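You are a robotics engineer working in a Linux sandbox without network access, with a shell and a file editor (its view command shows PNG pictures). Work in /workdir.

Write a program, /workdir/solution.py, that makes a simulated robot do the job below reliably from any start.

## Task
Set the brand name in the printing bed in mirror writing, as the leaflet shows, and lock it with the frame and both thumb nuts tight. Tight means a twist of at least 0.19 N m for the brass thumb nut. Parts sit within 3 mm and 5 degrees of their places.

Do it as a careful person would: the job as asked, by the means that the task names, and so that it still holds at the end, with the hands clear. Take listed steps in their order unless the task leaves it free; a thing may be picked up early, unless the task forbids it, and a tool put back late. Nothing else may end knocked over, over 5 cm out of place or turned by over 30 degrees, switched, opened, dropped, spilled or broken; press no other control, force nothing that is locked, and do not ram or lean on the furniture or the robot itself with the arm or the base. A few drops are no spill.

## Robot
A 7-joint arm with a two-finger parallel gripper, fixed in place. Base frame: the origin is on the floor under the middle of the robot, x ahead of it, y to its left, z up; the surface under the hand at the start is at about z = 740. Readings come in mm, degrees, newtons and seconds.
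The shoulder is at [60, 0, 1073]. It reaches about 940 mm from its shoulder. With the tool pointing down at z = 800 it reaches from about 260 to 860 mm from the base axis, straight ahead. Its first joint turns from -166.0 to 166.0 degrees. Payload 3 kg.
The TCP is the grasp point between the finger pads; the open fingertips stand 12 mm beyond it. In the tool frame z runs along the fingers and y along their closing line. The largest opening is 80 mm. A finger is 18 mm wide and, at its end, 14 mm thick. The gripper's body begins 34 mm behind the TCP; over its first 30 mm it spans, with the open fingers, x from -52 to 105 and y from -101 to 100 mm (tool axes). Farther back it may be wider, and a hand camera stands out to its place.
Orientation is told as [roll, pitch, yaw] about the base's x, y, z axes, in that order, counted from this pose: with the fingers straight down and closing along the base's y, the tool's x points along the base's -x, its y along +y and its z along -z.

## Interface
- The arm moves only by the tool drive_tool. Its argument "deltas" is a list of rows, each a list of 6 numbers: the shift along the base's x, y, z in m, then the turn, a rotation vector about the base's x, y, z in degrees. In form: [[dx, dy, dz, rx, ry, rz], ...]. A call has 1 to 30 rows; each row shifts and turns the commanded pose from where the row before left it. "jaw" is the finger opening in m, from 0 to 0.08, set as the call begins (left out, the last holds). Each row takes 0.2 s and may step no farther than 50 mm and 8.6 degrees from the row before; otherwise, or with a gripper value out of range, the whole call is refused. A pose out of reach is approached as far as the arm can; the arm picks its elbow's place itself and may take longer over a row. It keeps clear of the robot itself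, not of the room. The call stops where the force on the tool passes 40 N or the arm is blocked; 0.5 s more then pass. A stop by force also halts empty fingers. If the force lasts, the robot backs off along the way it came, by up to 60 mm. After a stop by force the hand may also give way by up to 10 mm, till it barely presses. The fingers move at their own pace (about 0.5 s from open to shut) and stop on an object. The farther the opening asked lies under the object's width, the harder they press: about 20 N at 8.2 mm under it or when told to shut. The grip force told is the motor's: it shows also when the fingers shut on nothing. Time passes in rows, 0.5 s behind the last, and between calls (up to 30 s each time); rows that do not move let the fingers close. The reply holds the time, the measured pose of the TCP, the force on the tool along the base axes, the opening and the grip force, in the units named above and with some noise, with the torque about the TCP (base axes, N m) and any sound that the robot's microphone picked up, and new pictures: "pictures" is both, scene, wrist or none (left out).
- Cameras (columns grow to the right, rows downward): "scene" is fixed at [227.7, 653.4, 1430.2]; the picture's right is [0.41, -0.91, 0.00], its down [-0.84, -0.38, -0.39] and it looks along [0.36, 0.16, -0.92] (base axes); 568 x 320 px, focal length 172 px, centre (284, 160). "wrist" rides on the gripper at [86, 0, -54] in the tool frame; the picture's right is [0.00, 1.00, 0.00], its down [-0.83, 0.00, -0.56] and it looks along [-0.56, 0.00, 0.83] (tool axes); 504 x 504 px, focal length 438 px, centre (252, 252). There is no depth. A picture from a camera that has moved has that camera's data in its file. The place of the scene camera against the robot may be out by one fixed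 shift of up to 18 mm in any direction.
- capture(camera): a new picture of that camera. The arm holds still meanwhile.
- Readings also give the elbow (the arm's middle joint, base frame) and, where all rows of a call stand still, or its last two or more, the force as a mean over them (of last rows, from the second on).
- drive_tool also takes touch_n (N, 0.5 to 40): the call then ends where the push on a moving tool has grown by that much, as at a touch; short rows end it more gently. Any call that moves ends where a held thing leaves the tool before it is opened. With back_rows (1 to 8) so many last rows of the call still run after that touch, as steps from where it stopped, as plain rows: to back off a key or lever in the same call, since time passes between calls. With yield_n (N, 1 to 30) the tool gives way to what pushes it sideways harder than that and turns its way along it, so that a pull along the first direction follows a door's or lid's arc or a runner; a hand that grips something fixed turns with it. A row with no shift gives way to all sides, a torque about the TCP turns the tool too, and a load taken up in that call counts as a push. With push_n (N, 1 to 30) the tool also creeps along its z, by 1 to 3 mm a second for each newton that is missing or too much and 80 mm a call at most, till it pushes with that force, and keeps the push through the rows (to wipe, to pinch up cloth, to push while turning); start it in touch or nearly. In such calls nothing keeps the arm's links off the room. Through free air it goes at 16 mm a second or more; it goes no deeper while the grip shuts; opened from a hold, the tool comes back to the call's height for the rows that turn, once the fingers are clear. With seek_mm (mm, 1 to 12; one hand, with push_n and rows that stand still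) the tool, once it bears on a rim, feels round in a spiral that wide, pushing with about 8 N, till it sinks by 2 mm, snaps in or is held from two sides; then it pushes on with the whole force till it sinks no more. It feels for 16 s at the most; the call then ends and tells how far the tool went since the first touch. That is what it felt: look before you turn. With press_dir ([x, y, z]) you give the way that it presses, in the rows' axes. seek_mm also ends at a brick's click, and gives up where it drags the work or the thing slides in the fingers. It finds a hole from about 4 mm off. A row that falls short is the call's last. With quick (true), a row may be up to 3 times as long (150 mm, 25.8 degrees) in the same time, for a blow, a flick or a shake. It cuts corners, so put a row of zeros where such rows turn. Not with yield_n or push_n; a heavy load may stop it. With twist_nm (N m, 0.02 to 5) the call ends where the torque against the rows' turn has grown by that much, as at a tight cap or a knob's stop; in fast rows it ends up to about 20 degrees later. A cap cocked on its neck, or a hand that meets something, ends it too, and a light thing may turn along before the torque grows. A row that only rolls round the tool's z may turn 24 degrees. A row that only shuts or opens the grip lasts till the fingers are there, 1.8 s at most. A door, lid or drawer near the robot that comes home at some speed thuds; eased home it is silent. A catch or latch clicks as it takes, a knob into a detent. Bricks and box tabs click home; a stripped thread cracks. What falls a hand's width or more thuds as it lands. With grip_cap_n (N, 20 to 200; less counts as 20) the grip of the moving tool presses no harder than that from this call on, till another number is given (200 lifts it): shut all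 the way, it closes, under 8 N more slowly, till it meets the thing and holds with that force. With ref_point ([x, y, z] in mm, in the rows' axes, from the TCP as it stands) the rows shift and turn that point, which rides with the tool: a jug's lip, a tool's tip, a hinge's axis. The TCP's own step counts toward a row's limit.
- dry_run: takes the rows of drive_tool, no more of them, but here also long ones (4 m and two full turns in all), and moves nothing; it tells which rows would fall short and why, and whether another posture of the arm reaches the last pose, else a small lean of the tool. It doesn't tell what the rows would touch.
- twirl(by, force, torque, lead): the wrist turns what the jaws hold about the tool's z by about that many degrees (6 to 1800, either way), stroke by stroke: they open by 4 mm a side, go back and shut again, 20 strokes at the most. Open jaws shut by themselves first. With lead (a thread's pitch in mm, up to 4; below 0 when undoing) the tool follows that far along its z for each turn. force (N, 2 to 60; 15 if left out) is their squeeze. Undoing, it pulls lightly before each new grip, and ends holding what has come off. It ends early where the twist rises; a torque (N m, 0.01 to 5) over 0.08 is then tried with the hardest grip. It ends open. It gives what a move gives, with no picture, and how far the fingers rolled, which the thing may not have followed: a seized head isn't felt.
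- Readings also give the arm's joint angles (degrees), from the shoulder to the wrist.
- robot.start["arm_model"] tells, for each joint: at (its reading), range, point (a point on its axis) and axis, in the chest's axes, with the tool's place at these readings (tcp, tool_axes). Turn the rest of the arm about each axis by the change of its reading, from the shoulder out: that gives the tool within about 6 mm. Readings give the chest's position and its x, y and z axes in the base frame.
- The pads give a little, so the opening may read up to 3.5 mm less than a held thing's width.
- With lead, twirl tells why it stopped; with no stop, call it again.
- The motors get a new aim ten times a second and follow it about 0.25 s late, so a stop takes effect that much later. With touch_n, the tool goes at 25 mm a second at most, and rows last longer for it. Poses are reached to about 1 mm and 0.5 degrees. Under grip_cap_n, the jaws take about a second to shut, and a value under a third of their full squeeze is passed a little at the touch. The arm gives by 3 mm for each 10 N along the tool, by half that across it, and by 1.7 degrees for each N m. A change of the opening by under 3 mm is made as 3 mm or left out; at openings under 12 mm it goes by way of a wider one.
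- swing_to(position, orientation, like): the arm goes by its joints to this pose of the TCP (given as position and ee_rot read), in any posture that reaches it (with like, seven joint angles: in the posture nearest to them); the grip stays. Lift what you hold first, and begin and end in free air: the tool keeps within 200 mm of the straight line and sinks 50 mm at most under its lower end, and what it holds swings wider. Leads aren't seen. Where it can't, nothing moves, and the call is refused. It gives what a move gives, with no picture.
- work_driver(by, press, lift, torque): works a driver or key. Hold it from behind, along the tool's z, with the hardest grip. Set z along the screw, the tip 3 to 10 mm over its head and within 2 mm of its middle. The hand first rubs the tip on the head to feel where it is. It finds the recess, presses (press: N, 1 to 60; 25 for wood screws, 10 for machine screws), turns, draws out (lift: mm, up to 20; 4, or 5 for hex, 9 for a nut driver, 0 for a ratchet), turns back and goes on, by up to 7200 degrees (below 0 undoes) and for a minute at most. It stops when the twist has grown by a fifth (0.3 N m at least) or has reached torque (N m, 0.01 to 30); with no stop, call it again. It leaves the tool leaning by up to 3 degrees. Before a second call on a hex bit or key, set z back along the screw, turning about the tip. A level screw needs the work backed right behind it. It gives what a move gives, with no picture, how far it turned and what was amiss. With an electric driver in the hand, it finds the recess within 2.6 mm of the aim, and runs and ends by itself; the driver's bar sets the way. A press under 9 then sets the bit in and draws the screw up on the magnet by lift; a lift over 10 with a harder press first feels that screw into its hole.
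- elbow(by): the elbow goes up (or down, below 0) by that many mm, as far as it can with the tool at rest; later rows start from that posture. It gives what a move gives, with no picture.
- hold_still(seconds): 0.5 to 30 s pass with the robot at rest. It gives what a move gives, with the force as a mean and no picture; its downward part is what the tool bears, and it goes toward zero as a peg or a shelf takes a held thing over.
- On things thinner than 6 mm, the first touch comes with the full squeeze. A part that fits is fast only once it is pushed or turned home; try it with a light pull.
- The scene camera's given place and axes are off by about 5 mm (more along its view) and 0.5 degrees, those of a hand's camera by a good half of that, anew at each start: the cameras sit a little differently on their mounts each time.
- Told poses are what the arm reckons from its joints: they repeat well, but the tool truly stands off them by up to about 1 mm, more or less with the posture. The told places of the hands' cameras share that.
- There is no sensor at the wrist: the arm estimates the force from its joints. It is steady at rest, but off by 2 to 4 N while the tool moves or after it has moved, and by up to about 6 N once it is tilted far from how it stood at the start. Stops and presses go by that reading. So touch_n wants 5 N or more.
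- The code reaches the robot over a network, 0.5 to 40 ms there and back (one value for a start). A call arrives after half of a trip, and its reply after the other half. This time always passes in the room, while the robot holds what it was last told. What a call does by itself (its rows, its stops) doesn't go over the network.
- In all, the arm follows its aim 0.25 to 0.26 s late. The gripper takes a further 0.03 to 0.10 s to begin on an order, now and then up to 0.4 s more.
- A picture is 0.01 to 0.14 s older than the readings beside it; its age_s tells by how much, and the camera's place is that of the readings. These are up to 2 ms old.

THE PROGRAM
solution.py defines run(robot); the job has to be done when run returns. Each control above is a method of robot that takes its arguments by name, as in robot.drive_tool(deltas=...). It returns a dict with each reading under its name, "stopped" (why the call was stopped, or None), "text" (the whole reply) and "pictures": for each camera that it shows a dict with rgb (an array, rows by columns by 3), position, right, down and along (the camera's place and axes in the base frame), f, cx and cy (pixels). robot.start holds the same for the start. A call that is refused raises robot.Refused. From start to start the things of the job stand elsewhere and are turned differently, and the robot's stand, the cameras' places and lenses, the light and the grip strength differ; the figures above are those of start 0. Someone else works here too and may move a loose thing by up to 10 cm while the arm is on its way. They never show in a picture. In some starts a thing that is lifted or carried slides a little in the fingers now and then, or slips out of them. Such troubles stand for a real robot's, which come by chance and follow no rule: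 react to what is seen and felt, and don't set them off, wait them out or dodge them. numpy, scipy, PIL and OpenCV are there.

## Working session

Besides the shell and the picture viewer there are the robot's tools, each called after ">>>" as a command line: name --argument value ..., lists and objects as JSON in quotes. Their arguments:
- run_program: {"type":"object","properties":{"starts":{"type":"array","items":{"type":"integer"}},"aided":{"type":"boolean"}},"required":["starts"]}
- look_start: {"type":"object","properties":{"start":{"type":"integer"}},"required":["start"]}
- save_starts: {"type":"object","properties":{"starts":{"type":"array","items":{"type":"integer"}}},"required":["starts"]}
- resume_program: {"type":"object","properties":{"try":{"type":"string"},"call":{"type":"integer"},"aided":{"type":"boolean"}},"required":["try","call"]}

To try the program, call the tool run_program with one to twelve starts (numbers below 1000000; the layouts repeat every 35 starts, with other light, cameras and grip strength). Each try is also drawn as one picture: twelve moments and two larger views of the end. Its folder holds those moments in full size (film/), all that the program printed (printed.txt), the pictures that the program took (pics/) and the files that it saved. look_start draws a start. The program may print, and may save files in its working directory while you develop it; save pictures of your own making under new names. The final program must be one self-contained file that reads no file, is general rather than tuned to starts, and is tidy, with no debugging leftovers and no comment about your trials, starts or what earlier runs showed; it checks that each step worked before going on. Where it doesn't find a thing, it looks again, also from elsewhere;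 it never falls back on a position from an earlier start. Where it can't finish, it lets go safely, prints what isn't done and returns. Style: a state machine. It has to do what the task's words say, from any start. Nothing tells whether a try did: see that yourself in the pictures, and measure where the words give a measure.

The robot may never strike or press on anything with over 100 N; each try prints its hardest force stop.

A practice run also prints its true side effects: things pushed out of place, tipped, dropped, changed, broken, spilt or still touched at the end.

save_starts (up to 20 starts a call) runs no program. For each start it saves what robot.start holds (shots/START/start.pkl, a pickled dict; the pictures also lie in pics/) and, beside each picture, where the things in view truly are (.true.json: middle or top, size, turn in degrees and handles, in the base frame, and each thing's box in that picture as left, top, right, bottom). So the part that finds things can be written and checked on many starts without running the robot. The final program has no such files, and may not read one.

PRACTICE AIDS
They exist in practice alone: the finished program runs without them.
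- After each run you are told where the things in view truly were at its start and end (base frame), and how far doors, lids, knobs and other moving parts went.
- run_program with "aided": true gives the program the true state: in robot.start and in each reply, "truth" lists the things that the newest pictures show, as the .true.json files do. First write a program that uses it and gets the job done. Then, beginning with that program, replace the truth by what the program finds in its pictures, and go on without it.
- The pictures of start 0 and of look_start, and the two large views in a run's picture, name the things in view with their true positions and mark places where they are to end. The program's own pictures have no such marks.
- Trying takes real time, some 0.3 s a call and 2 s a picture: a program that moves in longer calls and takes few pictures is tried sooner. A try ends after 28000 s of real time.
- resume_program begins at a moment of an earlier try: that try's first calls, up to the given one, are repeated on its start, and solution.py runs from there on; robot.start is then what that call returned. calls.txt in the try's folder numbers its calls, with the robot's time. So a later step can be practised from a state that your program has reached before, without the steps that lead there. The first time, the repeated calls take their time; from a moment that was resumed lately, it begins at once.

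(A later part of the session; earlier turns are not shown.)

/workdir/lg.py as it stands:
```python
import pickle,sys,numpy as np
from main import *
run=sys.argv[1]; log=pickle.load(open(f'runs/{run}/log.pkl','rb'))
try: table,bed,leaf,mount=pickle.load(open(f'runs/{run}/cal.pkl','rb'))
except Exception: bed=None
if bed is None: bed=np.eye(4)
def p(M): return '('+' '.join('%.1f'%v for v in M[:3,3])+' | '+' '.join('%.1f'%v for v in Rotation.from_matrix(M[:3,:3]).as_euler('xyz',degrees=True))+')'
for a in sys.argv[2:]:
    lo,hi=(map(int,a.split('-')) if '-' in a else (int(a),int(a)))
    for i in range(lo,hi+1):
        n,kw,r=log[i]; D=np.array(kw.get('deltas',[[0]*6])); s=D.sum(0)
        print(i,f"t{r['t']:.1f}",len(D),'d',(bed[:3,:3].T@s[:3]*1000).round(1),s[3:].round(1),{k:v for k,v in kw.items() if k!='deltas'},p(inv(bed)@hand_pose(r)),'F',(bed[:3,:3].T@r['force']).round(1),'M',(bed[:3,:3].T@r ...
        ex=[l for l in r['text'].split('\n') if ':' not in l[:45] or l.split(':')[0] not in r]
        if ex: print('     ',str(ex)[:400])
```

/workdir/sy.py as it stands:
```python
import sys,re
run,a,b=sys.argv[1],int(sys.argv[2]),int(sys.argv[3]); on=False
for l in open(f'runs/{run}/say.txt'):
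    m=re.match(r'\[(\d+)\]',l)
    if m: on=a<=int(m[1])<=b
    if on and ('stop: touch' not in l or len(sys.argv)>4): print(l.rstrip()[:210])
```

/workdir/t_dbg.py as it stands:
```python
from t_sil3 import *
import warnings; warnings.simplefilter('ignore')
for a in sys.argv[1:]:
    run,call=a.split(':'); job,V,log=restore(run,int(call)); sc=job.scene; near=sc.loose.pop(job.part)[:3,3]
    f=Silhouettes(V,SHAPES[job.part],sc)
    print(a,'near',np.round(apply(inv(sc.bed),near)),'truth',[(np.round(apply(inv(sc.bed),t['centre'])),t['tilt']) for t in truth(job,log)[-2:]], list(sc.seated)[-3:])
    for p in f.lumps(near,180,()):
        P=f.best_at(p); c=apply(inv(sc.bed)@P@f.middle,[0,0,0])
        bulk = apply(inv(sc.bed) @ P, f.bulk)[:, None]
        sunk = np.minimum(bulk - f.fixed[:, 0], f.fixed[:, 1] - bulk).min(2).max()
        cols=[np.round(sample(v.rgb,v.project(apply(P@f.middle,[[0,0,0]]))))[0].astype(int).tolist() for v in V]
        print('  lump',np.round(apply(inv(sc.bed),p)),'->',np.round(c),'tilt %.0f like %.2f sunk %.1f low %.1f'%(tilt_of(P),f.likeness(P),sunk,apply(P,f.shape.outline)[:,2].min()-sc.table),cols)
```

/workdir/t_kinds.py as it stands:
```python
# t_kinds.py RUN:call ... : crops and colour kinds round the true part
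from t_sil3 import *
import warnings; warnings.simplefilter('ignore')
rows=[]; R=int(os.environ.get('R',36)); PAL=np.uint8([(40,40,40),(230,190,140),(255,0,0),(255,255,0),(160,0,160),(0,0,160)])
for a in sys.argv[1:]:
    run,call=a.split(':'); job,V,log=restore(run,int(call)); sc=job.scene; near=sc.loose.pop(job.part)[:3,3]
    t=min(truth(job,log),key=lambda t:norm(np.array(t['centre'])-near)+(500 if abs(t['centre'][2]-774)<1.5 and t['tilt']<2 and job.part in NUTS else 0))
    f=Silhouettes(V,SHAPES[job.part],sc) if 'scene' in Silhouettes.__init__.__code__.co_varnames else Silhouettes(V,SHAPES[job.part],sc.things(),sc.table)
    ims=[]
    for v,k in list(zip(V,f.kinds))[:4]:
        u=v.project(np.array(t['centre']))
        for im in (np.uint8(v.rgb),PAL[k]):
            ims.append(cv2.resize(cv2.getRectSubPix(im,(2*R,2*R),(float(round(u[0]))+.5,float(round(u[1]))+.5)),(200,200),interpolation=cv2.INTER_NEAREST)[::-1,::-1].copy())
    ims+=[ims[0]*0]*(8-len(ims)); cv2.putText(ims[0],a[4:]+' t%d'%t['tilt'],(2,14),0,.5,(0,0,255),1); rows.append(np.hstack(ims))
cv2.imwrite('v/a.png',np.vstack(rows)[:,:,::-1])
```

```bash
cd /workdir && python3 sy.py 029_start1 383 470 | cut -c1-220; python3 sy.py 029_start12 593 700 | cut -c1-220 | grep -v stroke; sed -i "s/for p in f.lumps(near,180,()):/for p in list(f.lumps(near,180,()))[:4]:/" t_dbg.py; OMP_NUM_THREADS=1 python3 t_dbg.py 029_start23:596 029_start12:633 029_start12:659;  OMP_NUM_THREADS=1 python3 t_kinds.py 029_start23:596 029_start1:386 029_start12:633 029_start12:659
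```

```text
[383]   DROPPED first nut at (146.9 29.6 55.9 | 0.1 0.1 88.9)
[383]   !! Setback dropped on purpose
[383] RECOVER first nut t=931
[386] SEARCH first nut t=935
[390]     silhouette 4 like 0.87 tilt 93
[390]     at (141.4 64.5 12.3 | 90.0 75.0 103.9) grasp (-6.8 1.8 7.0 | -90.0 -0.0 75.0) (14.0, 26.0, 0, False) cost 69 TRUE ([-85.7, -78.1, 6.8], 31, 0) ([149.4, 65.6, 12.8], 101, 90)
[390] PICK first nut t=953
[393]   !! Setback the hand met something over the part 'first nut'
[393] RECOVER first nut t=965
[396] SEARCH first nut t=971
[400]     silhouette 4 like 0.86 tilt 91
[400]     at (142.0 64.7 12.7 | -90.0 -60.0 -80.3) grasp (6.1 -3.5 7.0 | -90.0 0.0 -120.0) (14.0, 26.0, 0, False) cost 67 TRUE ([-85.7, -78.1, 6.8], 31, 0) ([149.4, 65.6, 12.8], 101, 90)
[400] PICK first nut t=990
[403]   !! Setback the hand met something over the part 'first nut'
[403] RECOVER first nut t=1002
[406] SEARCH first nut t=1008
[410]     silhouette 4 like 0.87 tilt 90
[410]     at (142.3 64.8 12.7 | 90.0 -0.0 99.4) grasp (0.0 7.0 7.0 | 90.0 0.0 -180.0) (14.0, 26.0, 0, False) cost 68 TRUE ([-85.7, -78.1, 6.8], 31, 0) ([149.4, 65.6, 12.8], 101, 90)
[410] PICK first nut t=1027
[414]   !! Setback the hand met something over the part 'first nut'
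[414] RECOVER first nut t=1044
[417] SEARCH first nut t=1051
[421]     silhouette 4 like 0.85 tilt 93
[421]     at (142.4 64.9 12.7 | 90.0 -0.0 99.9) grasp (0.0 7.0 7.0 | 90.0 0.0 -180.0) (14.0, 26.0, 0, False) cost 68 TRUE ([-85.7, -78.1, 6.8], 31, 0) ([149.4, 65.6, 12.8], 101, 90)
[421] PICK first nut t=1073
[425]   !! Setback the hand met something over the part 'first nut'
[425] RECOVER first nut t=1090
[428] SEARCH first nut t=1097
[432]     silhouette 4 like 0.85 tilt 92
[432]     at (142.1 64.8 12.7 | 90.0 30.0 99.2) grasp (-1.8 6.8 7.0 | -90.0 0.0 15.0) (14.0, 26.0, 0, False) cost 70 TRUE ([-85.7, -78.1, 6.8], 31, 0) ([149.4, 65.6, 12.8], 101, 90)
[432] PICK first nut t=1119
[437]     width 13.9 force 34.6 [-1.7, 2.6, -1.0]
[437] SHIFT first nut t=1134
[442]     to (191.5 58.9 12.1 | 90.0 -15.0 131.0) TRUE ([-85.7, -78.1, 6.8], 31, 0) ([204.5, 55.6, 12.8], -48, 90)
[442] INSPECT first nut t=1145
[444]     swing_to [308.6, 526.0, 998.1] [ 47.  13.  19. 112.  -3.  60.  21.] [ 59.  12.   5. 112.   1.  60.  19.]
[445] SEARCH first nut t=1154
[449]     silhouette 4 like 0.88 tilt 91
[449]     at (198.5 51.5 12.7 | 90.0 -0.0 129.8) grasp (0.0 6.5 11.7 | -0.0 67.5 90.0) (25.0, 37.0, 0, False) cost 50 TRUE ([-85.7, -78.0, 6.8], 31, 0) ([204.6, 55.5, 12.8], -48, 90)
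[449] PICK first nut t=1173
[455]     width 24.1 force 34.9 [-0.9, 1.2, -3.7]
[455] SHIFT first nut t=1191
[460]     to (237.3 83.9 0.0 | 0.0 0.0 120.0) TRUE ([-85.7, -78.0, 6.8], 31, 0) ([233.6, 80.2, 6.8], -62, 0)
[460] INSPECT first nut t=1203
[462] LOCATE first nut t=1212
[463]     at (233.1 81.1 0.2 | 0.0 0.0 44.9) grasp (0.0 0.0 14.0 | 0.0 0.0 40.0) (25.0, 37.0, 0, True) cost 0 TRUE ([-85.3, -78.1, 6.8], 31, 0) ([233.9, 80.4, 6.8], -62, 0)
[463] PICK first nut t=1217
[468]     held (-0.4 0.1 -13.4 | -0.1 -0.5 -40.0) change (0.3 0.2 0.2 | -0.4 -0.2 -0.0) m0.92 s1.00
[468]     width 24.1 force 35.2 [-0.1, 0.9, -1.3]
[468] SET first nut t=1228
[469]     held (-0.3 0.1 -13.5 | -0.2 -0.6 -40.0) change (0.1 0.0 -0.1 | -0.1 -0.1 0.0) m0.97 s1.00
[469]     bed change (-0.1 -0.3 -0.0 | 0.0 0.0 0.0) m0.78 s0.39
[593]   DROPPED second nut at (-103.4 -37.4 56.0 | 0.1 0.1 80.5)
[593]   !! Setback dropped on purpose
[593] RECOVER second nut t=1357
[596] SEARCH second nut t=1361
[600]     at (-106.4 -175.8 14.1 | 180.0 0.0 45.0) grasp (-2.6 0.7 -0.5 | 180.0 22.5 -15.0) (25.0, 37.0, 0, False) cost 96 TRUE ([-106.0, -175.8, 7.0], -6, 180) ([129.5, 0.2, 34.0], 71, 0)
[600] PICK second nut t=1380
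[603]   !! Setback the hand met something over the part 'second nut'
[603] RECOVER second nut t=1391
[606] SEARCH second nut t=1397
[610]     at (-106.1 -175.3 14.1 | 180.0 0.0 45.0) grasp (-2.6 0.7 -0.5 | 180.0 22.5 -15.0) (25.0, 37.0, 0, False) cost 96 TRUE ([-106.0, -175.8, 7.0], -6, 180) ([129.5, 0.2, 34.0], 71, 0)
[610] PICK second nut t=1416
[615]     width 24.0 force 28.1 [0.1, -1.1, -0.9]
[615] SHIFT second nut t=1431
[620]     to (-111.1 -165.4 12.1 | 90.0 75.0 -25.0) TRUE ([-113.1, -167.3, 13.0], -24, 90) ([129.5, 0.2, 34.0], 71, 0)
[620] INSPECT second nut t=1444
[622]     swing_to [311.8, 382.1, 997.4] [-59.  17. 117. 137. -16.  56.  24.] [ 54.  -7.   2. 138.   2.  54.  10.]
[623] SEARCH second nut t=1454
[627]     at (158.1 22.5 0.1 | 0.0 0.0 45.0) TRUE ([-112.2, -167.9, 13.0], -24, 90) ([130.3, -0.3, 34.0], 71, 0)
[627] INSPECT second nut t=1473
[629] LOCATE second nut t=1480
[633]     at (157.6 22.6 0.1 | 0.0 0.0 45.0) TRUE ([-112.7, -167.9, 13.0], -24, 90) ([129.8, -0.2, 34.0], 71, 0)
[633] SEARCH second nut t=1500
[637]     silhouette 4 None
[637] SURVEY second nut t=1519
[649]     silhouette 11 like 1.03 tilt 86
[649]     loose ['second nut']
[649] SEARCH second nut t=1584
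[653]     at (158.0 22.6 0.1 | 0.0 0.0 45.0) TRUE ([-112.7, -167.9, 13.0], -24, 90) ([129.8, -0.2, 34.0], 71, 0)
[653] INSPECT second nut t=1609
[655] LOCATE second nut t=1616
[659]     at (158.3 22.9 0.1 | 0.0 0.0 45.0) TRUE ([-112.3, -167.7, 13.0], -24, 90) ([130.1, 0.1, 34.0], 71, 0)
[659] SEARCH second nut t=1635
[663]     silhouette 4 None
[663] SURVEY second nut t=1654
[675]     loose ['second nut']
[675] LOCATE second nut t=1720
[679]     at (-105.7 -165.9 0.1 | 0.0 0.0 45.0) TRUE ([-112.3, -167.7, 13.0], -24, 90) ([130.1, 0.1, 34.0], 71, 0)
[679] SEARCH second nut t=1740
[683]     silhouette 4 like 0.80 tilt 90
[683]     at (-107.8 -161.9 12.6 | 61.2 -90.0 0.0) grasp (11.1 0.0 10.6 | 0.0 67.5 0.0) (25.0, 37.0, 0, False) cost 50 TRUE ([-112.3, -167.7, 13.0], -24, 90) ([130.1, 0.1, 34.0], 71, 0)
[683] PICK second nut t=1760
[688]     width 23.5 force 27.8 [-1.1, -0.2, -1.9]
[688] SHIFT second nut t=1794
[693]     to (-111.0 -170.3 0.0 | 0.0 -0.0 80.0) TRUE ([-110.9, -166.2, 7.0], -26, 0) ([130.1, 0.1, 34.0], 71, 0)
[693] INSPECT second nut t=1806
[695]     swing_to [311.4, 382.2, 995.9] [-61.  15. 118. 137. -15.  56.  23.] [ 52.  -7.   4. 138.   1.  54.  11.]
[696] LOCATE second nut t=1817
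[698]     at (-110.9 -166.4 0.1 | 0.0 0.0 45.0) grasp (0.0 0.0 14.0 | 0.0 0.0 -120.0) (25.0, 37.0, 0, True) cost 0 TRUE ([-111.1, -166.7, 7.0], -26, 0) ([130.1, -0.5, 34.0], 71, 0)
[698] PICK second nut t=1826
029_start23:596 near [-130.    0.   28.] truth [(array([-135.,  -19.,   39.]), 90), (array([130.,   0.,  33.]), 0)] ['T', 'frame', 'first nut']
  lump [-134.  -20.   37.] -> [-135.  -19.   40.] tilt 93 like 0.66 sunk 0.3 low 27.1 [[210, 188, 147], [154, 122, 40], [183, 149, 51], [240, 223, 166]]
  lump [ 49. 101.   7.] -> [ 49. 101.   7.] tilt 45 like -1.00 sunk 4.3 low -4.4 [[219, 173, 107], [204, 163, 98], [0, 0, 0], [214, 168, 103]]
  lump [-171.  112.    7.] -> [-172.  111.   12.] tilt 76 like 0.46 sunk 0.3 low -0.4 [[248, 204, 133], [242, 201, 135], [254, 210, 141], [235, 192, 122]]
  lump [ -7. 109.   7.] -> [-12. 106.  12.] tilt 59 like 0.10 sunk 0.5 low -0.6 [[215, 166, 98], [179, 145, 99], [215, 169, 105], [197, 151, 87]]
029_start12:633 near [158.  23.   0.] truth [(array([-113., -168.,   13.]), 90), (array([130.,  -0.,  34.]), 0)] ['T', 'frame', 'first nut']
  lump [132. 116.   7.] -> [132. 112.  12.] tilt 87 like 0.45 sunk 0.4 low -0.5 [[239, 209, 146], [244, 219, 160], [254, 235, 166], [255, 231, 161]]
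  lump [129.  90.   7.] -> [132. 112.  12.] tilt 84 like 0.45 sunk 0.5 low -0.6 [[239, 208, 146], [244, 219, 160], [255, 236, 168], [255, 231, 161]]
  lump [138. 144.   7.] -> [133. 115.  12.] tilt 91 like 0.45 sunk 0.5 low -0.6 [[236, 207, 143], [247, 221, 164], [255, 234, 166], [255, 231, 162]]
  lump [107. 119.   7.] -> [132. 111.  12.] tilt 84 like 0.45 sunk 0.5 low -0.6 [[238, 208, 145], [245, 220, 161], [255, 234, 167], [254, 230, 161]]
029_start12:659 near [158.  23.   0.] truth [(array([-112., -168.,   13.]), 90), (array([130.,   0.,  34.]), 0)] ['T', 'frame', 'first nut']
  lump [133. 116.   7.] -> [133. 112.  12.] tilt 89 like 0.45 sunk 0.4 low -0.5 [[250, 219, 152], [231, 206, 152], [230, 201, 143], [254, 222, 155]]
  lump [130.  91.   7.] -> [133. 112.  12.] tilt 87 like 0.45 sunk 0.4 low -0.5 [[250, 219, 153], [231, 206, 152], [229, 201, 142], [254, 222, 155]]
  lump [138. 145.   7.] -> [133. 112.  12.] tilt 85 like 0.45 sunk 0.5 low -0.5 [[250, 219, 152], [231, 206, 151], [230, 201, 142], [254, 222, 154]]
  lump [107. 119.   7.] -> [133. 116.  12.] tilt 90 like 0.44 sunk 0.5 low -0.5 [[251, 219, 154], [232, 210, 154], [231, 202, 143], [254, 224, 155]]
```

View /workdir/v/a.png

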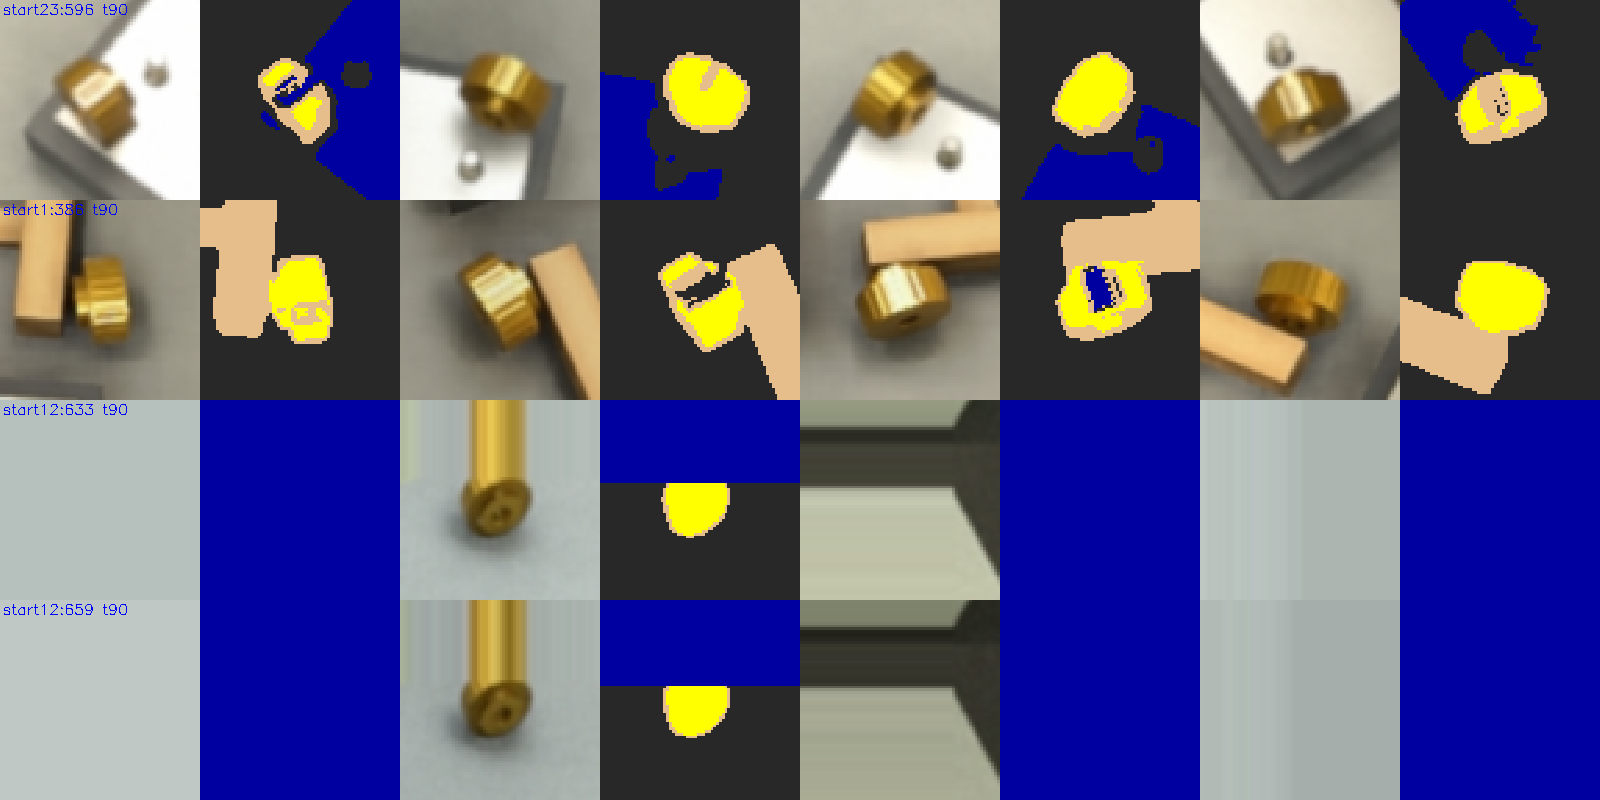

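```bash
cd /workdir && grep -h 'passed its limit' runs/029_*/say.txt | cut -c1-250; python3 lg.py 029_start23 622-630 | cut -c1-250; python3 lg.py 029_start5 370-380 | cut -c1-250; python3 sy.py 029_start5 360 400 | cut -c1-250;  python3 lg.py 029_start29 328-333 | cut -c1-250; grep -l 'passed its limit' runs/029_*/say.txt; tail -c 600 runs/029_start13/printed.txt
```

```text
[380]     stop: stopped in row 19: the force on the tool passed its limit at 40 N (the readings are from after the stop); the  [403.9, 283.4, 752.7] [0.0, -0.8, -0.1] 67.5 
[4]     stop: stopped in row 7: the force on the tool passed its limit at 40 N (the readings are from after the stop); the c [842.1, 157.4, 1020.0] [1.5, 0.2, 2.4] 79.9 
[331]     stop: stopped in row 1: the force on the tool passed its limit at 40 N (the readings are from after the stop); the c [136.6, 482.8, 752.6] [0.5, 0.4, 3.3] 66.3 
[375]     stop: stopped in row 9: the force on the tool passed its limit at 40 N (the readings are from after the stop); the c [486.3, 444.9, 783.3] [-2.2, -2.4, -0.2] 23.7 
622 t1451.7 9 d [ 1.523e+02 -5.000e-01  1.000e-01] [  0.    0.  -23.9] {'jaw': 0.08, 'pictures': 'wrist'} (298.8 -87.0 329.5 | 0.2 20.0 75.8) F [-2.2 -1.2  1.1] M [ 0.26 -0.24 -0.28] w 79.7  
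623 t1487.6 27 d [ 9.400e+00  2.147e+02 -1.000e-01] [-0.000e+00 -1.000e-01  1.595e+02] {'jaw': 0.08, 'pictures': 'wrist'} (307.2 128.4 329.3 | 0.2 20.1 -124.9) F [-1.3  0.6  1.3] M [-0.16 -0.41 -0.34] w 79.7  
624 t1490.2 10 d [-164.6    0.9   -0. ] [ 0.1  0.  16.4] {'jaw': 0.08, 'pictures': 'wrist'} (143.2 128.8 329.2 | 0.0 19.9 -108.7) F [-0.4  0.3  3.3] M [-0.18 -0.13 -0.22] w 79.7  
625 t1492.7 10 d [-165.   -0.    0.] [-0.  -0.  15.5] {'jaw': 0.08, 'pictures': 'wrist'} (-22.2 129.0 329.8 | 0.1 19.9 -93.2) F [-1.2  0.4  0.9] M [-0.04 -0.22 -0.35] w 79.7  
626 t1495.3 10 d [-163.9   -1.1   -0.3] [ 0.  -0.  12.8] {'jaw': 0.08, 'pictures': 'wrist'} (-186.3 128.1 329.0 | -0.0 20.2 -80.3) F [-1.4  0.8  2.2] M [-0.08 -0.15 -0.44] w 79.7  
627 t1496.6 10 d [-1.627e+02 -1.600e+00  1.000e-01] [-0.   0.1  9.7] {'jaw': 0.08, 'pictures': 'wrist'} (-242.4 127.7 329.2 | -0.1 19.9 -77.0) F [-2.6 -0.   1.8] M [-0.05 -0.36 -0.38] w 79.7  
      ['out of reach, approached as far as the arm can: row 4 (row 4: joint 1 at its end (1 is at the shoulder); short by 8.0 mm and 1.0 degrees)']
628 t1497.5 2 d [0. 0. 0.] [0. 0. 0.] {} (-242.9 127.7 328.8 | -0.1 20.0 -77.1) F [-2.3 -0.1  1.9] M [-0.07 -0.32 -0.44] w 79.7  
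629 t1498.2 1 d [0. 0. 0.] [0. 0. 0.] {'jaw': 0.08} (-242.9 127.7 328.8 | -0.1 20.0 -77.1) F [-2.2 -0.   1.9] M [-0.07 -0.3  -0.43] w 79.7  
630 t1498.9 1 d [0. 0. 0.] [-0.  0.  0.] {'touch_n': 15.0} (-242.9 127.7 328.8 | -0.1 20.0 -77.1) F [-2.2 -0.1  1.9] M [-0.08 -0.31 -0.44] w 79.7  
370 t817.7 1 d [0. 0. 0.] [0. 0. 0.] {'jaw': 0.037} (130.0 1.0 42.7 | 0.0 -0.3 22.9) F [-0.8 -2.9 -2.3] M [0.42 0.02 0.11] w 37.1  
371 t820.2 10 d [0. 0. 0.] [ -1.    0.5 228.1] {} (130.0 1.1 42.5 | 0.4 0.5 -108.7) F [ 1.7 -1.8 -1.1] M [0.16 0.23 0.07] w 37.1  
372 t821.0 1 d [-0.1  0.2  1. ] [0.1 0.4 0. ] {} (130.6 1.3 43.2 | -0.2 0.1 -109.1) F [ 0.4 -1.5 -2.5] M [0.23 0.04 0.04] w 37.1  
373 t822.4 1 d [0. 0. 0.] [0. 0. 0.] {'jaw': 0.0, 'grip_cap_n': 30.0} (130.8 1.3 43.2 | -0.2 0.0 -109.0) F [ 0.9 -1.5 -2.5] M [ 0.14 -0.2   0.19] w 23.7  
374 t823.1 1 d [ 0.   0.  -0.7] [-0.  0.  0.] {} (130.8 1.3 43.2 | -0.1 0.1 -108.9) F [ 0.9 -1.  -2.8] M [ 0.1  -0.17  0.26] w 23.7  
375 t825.4 10 d [0. 0. 0.] [   0.     0.5 -208.3] {} (130.1 1.0 42.9 | 0.2 -0.4 99.4) F [ 0.2 -3.3 -0.2] M [ 0.03 -0.13  0.3 ] w 23.7 STOP 
376 t826.1 1 d [0. 0. 0.] [  0.    0.1 -10. ] {} (130.4 1.3 42.9 | 0.2 -0.5 89.5) F [ 0.6 -1.8  0.3] M [ 0.2  -0.17  0.32] w 24.3  
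377 t826.9 1 d [0. 0. 0.] [  0.    0.1 -10. ] {} (130.5 1.2 42.9 | 0.3 -0.5 79.2) F [-0.5 -2.5  0.5] M [0.37 0.07 0.21] w 24.0  
378 t827.8 1 d [0. 0. 0.] [0. 0. 0.] {'jaw': 0.037} (130.5 1.2 42.9 | 0.3 -0.5 79.2) F [-1.1 -2.6  0.2] M [ 0.36 -0.06  0.2 ] w 37.0  
379 t830.0 8 d [0. 0. 0.] [ -0.7  -1.6 179.6] {} (130.5 1.4 42.2 | -0.1 0.7 -100.6) F [-0.2 -0.4 -2.3] M [ 0.15  0.12 -0.06] w 37.0  
380 t830.7 1 d [-0.4 -0.1  1. ] [-0.5  0.4 -0. ] {} (130.0 0.6 43.8 | -0.3 0.3 -101.0) F [ 0.6 -0.8 -1. ] M [ 0.17  0.34 -0.06] w 37.0  
[361]     stroke False [23.7, 23.7, 23.7, 23.7, 23.7] [0.06, 0.06, 0.03, 0.0, 0.15] [-3.6, -1.9, -1.1] [486.6, 444.7, 782.9] 28.9
[369]     stroke True [24.2, 24.2, 23.7, 24.2, 24.2] [0.16, 0.14, 0.19, 0.41, 0.22] [-3.1, -4.9, -1.0] [486.6, 444.1, 783.0] 28.5
[375]     stop: stopped in row 9: the force on the tool passed its limit at 40 N (the readings are from after the stop); the c [486.3, 444.9, 783.3] [-2.2, -2.4, -0.2] 23.7
[377]     stroke True [23.7, 23.7, 23.7, 24.3, 24.0] [0.19, 0.26, 0.3, 0.32, 0.21] [-2.1, -1.4, 0.5] [486.7, 444.8, 783.3] 29.5
[385]     stroke True [23.8, 23.8, 23.8, 23.8, 24.2] [-0.09, 0.03, 0.11, 0.3, 0.21] [-1.8, -7.1, 1.1] [487.1, 443.7, 783.6] 28.5
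328 t865.6 11 d [ -25.    40.7 -211.9] [10.  -0.3 13. ] {'jaw': 0.068, 'pictures': 'wrist'} (-143.0 -120.5 83.3 | 0.1 0.3 139.6) F [-0.1  1.1 -0.6] M [-0.08  0.01  0.19] w 68.1  
329 t866.3 1 d [ -0.   -0.2 -10.2] [ 0.2 -0.   0.2] {} (-144.0 -121.1 72.9 | 0.0 0.0 140.1) F [0.2 2.3 0.9] M [-0.35  0.15  0.11] w 68.1  
330 t871.0 19 d [  0.4   0.3 -64. ] [ 0.  -0.  -0.1] {'touch_n': 7.0} (-143.2 -120.9 12.0 | 0.0 -0.1 140.1) F [-0.9  1.5  0.3] M [-0.24 -0.1   0.12] w 68.1 STOP 
331 t871.7 1 d [0. 0. 0.] [0. 0. 0.] {'jaw': 0.0} (-143.5 -120.9 12.2 | 0.2 0.1 140.2) F [0.1 0.6 3.3] M [ 0.05 -0.22  0.03] w 66.3 STOP 
332 t872.6 2 d [0. 0. 0.] [0. 0. 0.] {} (-143.4 -120.7 12.2 | 0.2 0.0 140.2) F [-1.1  1.8  0.4] M [-0.08 -0.13  0.1 ] w 66.0  
333 t873.5 1 d [0. 0. 0.] [0. 0. 0.] {'jaw': 0.078} (-143.4 -120.7 12.2 | 0.2 0.0 140.2) F [-0.9  2.   0.2] M [-0.17 -0.1   0.11] w 78.0  
runs/029_start13/say.txt
runs/029_start23/say.txt
runs/029_start29/say.txt
runs/029_start5/say.txt
Not done: second nut. Last trouble: the part 'second nut' wasn't found.
real 2100 cpu 316 calls 710
```

```bash
cd /workdir; ls; wc -l src/*.py; cat build.sh
```

```text
__pycache__
base.py
blocks11.pkl
build.sh
cal11.pkl
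crop.py
data.py
dbg
e1.py
e2.py
e3.py
e4.py
e5.py
e6.py
e7.py
e8.py
e9.py
ed.py
fix_state.py
lg.py
main.py
meas.py
meas2.py
meas3.py
meas4.py
meas5.py
ov.py
pics
plot.py
pv.py
resume.py
runs
sh.py
sheet.py
shots
solution.py
src
src_v1
src_v2
src_v3
src_v4
src_v5
start0
sy.py
t_b2.py
t_bare.py
t_bed.py
t_bend.py
t_br.py
t_dbg.py
t_det.py
t_flip.py
t_fp.py
t_fr.py
t_grasp.py
t_ins.py
t_kinds.py
t_map.py
t_nut.py
t_nutcand.py
t_plan.py
t_plan2.py
t_post.py
t_right.py
t_sil.py
t_sil2.py
t_sil3.py
t_st.py
t_tilt.py
t_why.py
tab.py
tab2.py
v
  319 src/p1_shapes.py
  209 src/p2_vision.py
  320 src/p3_find.py
  172 src/p4_arm.py
  410 src/p5_scene.py
  510 src/p6_job.py
 1940 total
#!/bin/bash
cd /workdir; cat src/p*.py > main.py
if [ "$1" = clean ]; then cp main.py solution.py; else cat main.py dbg/log.py ${1:+dbg/$1.py} > solution.py; fi
python3 -m py_compile solution.py
```

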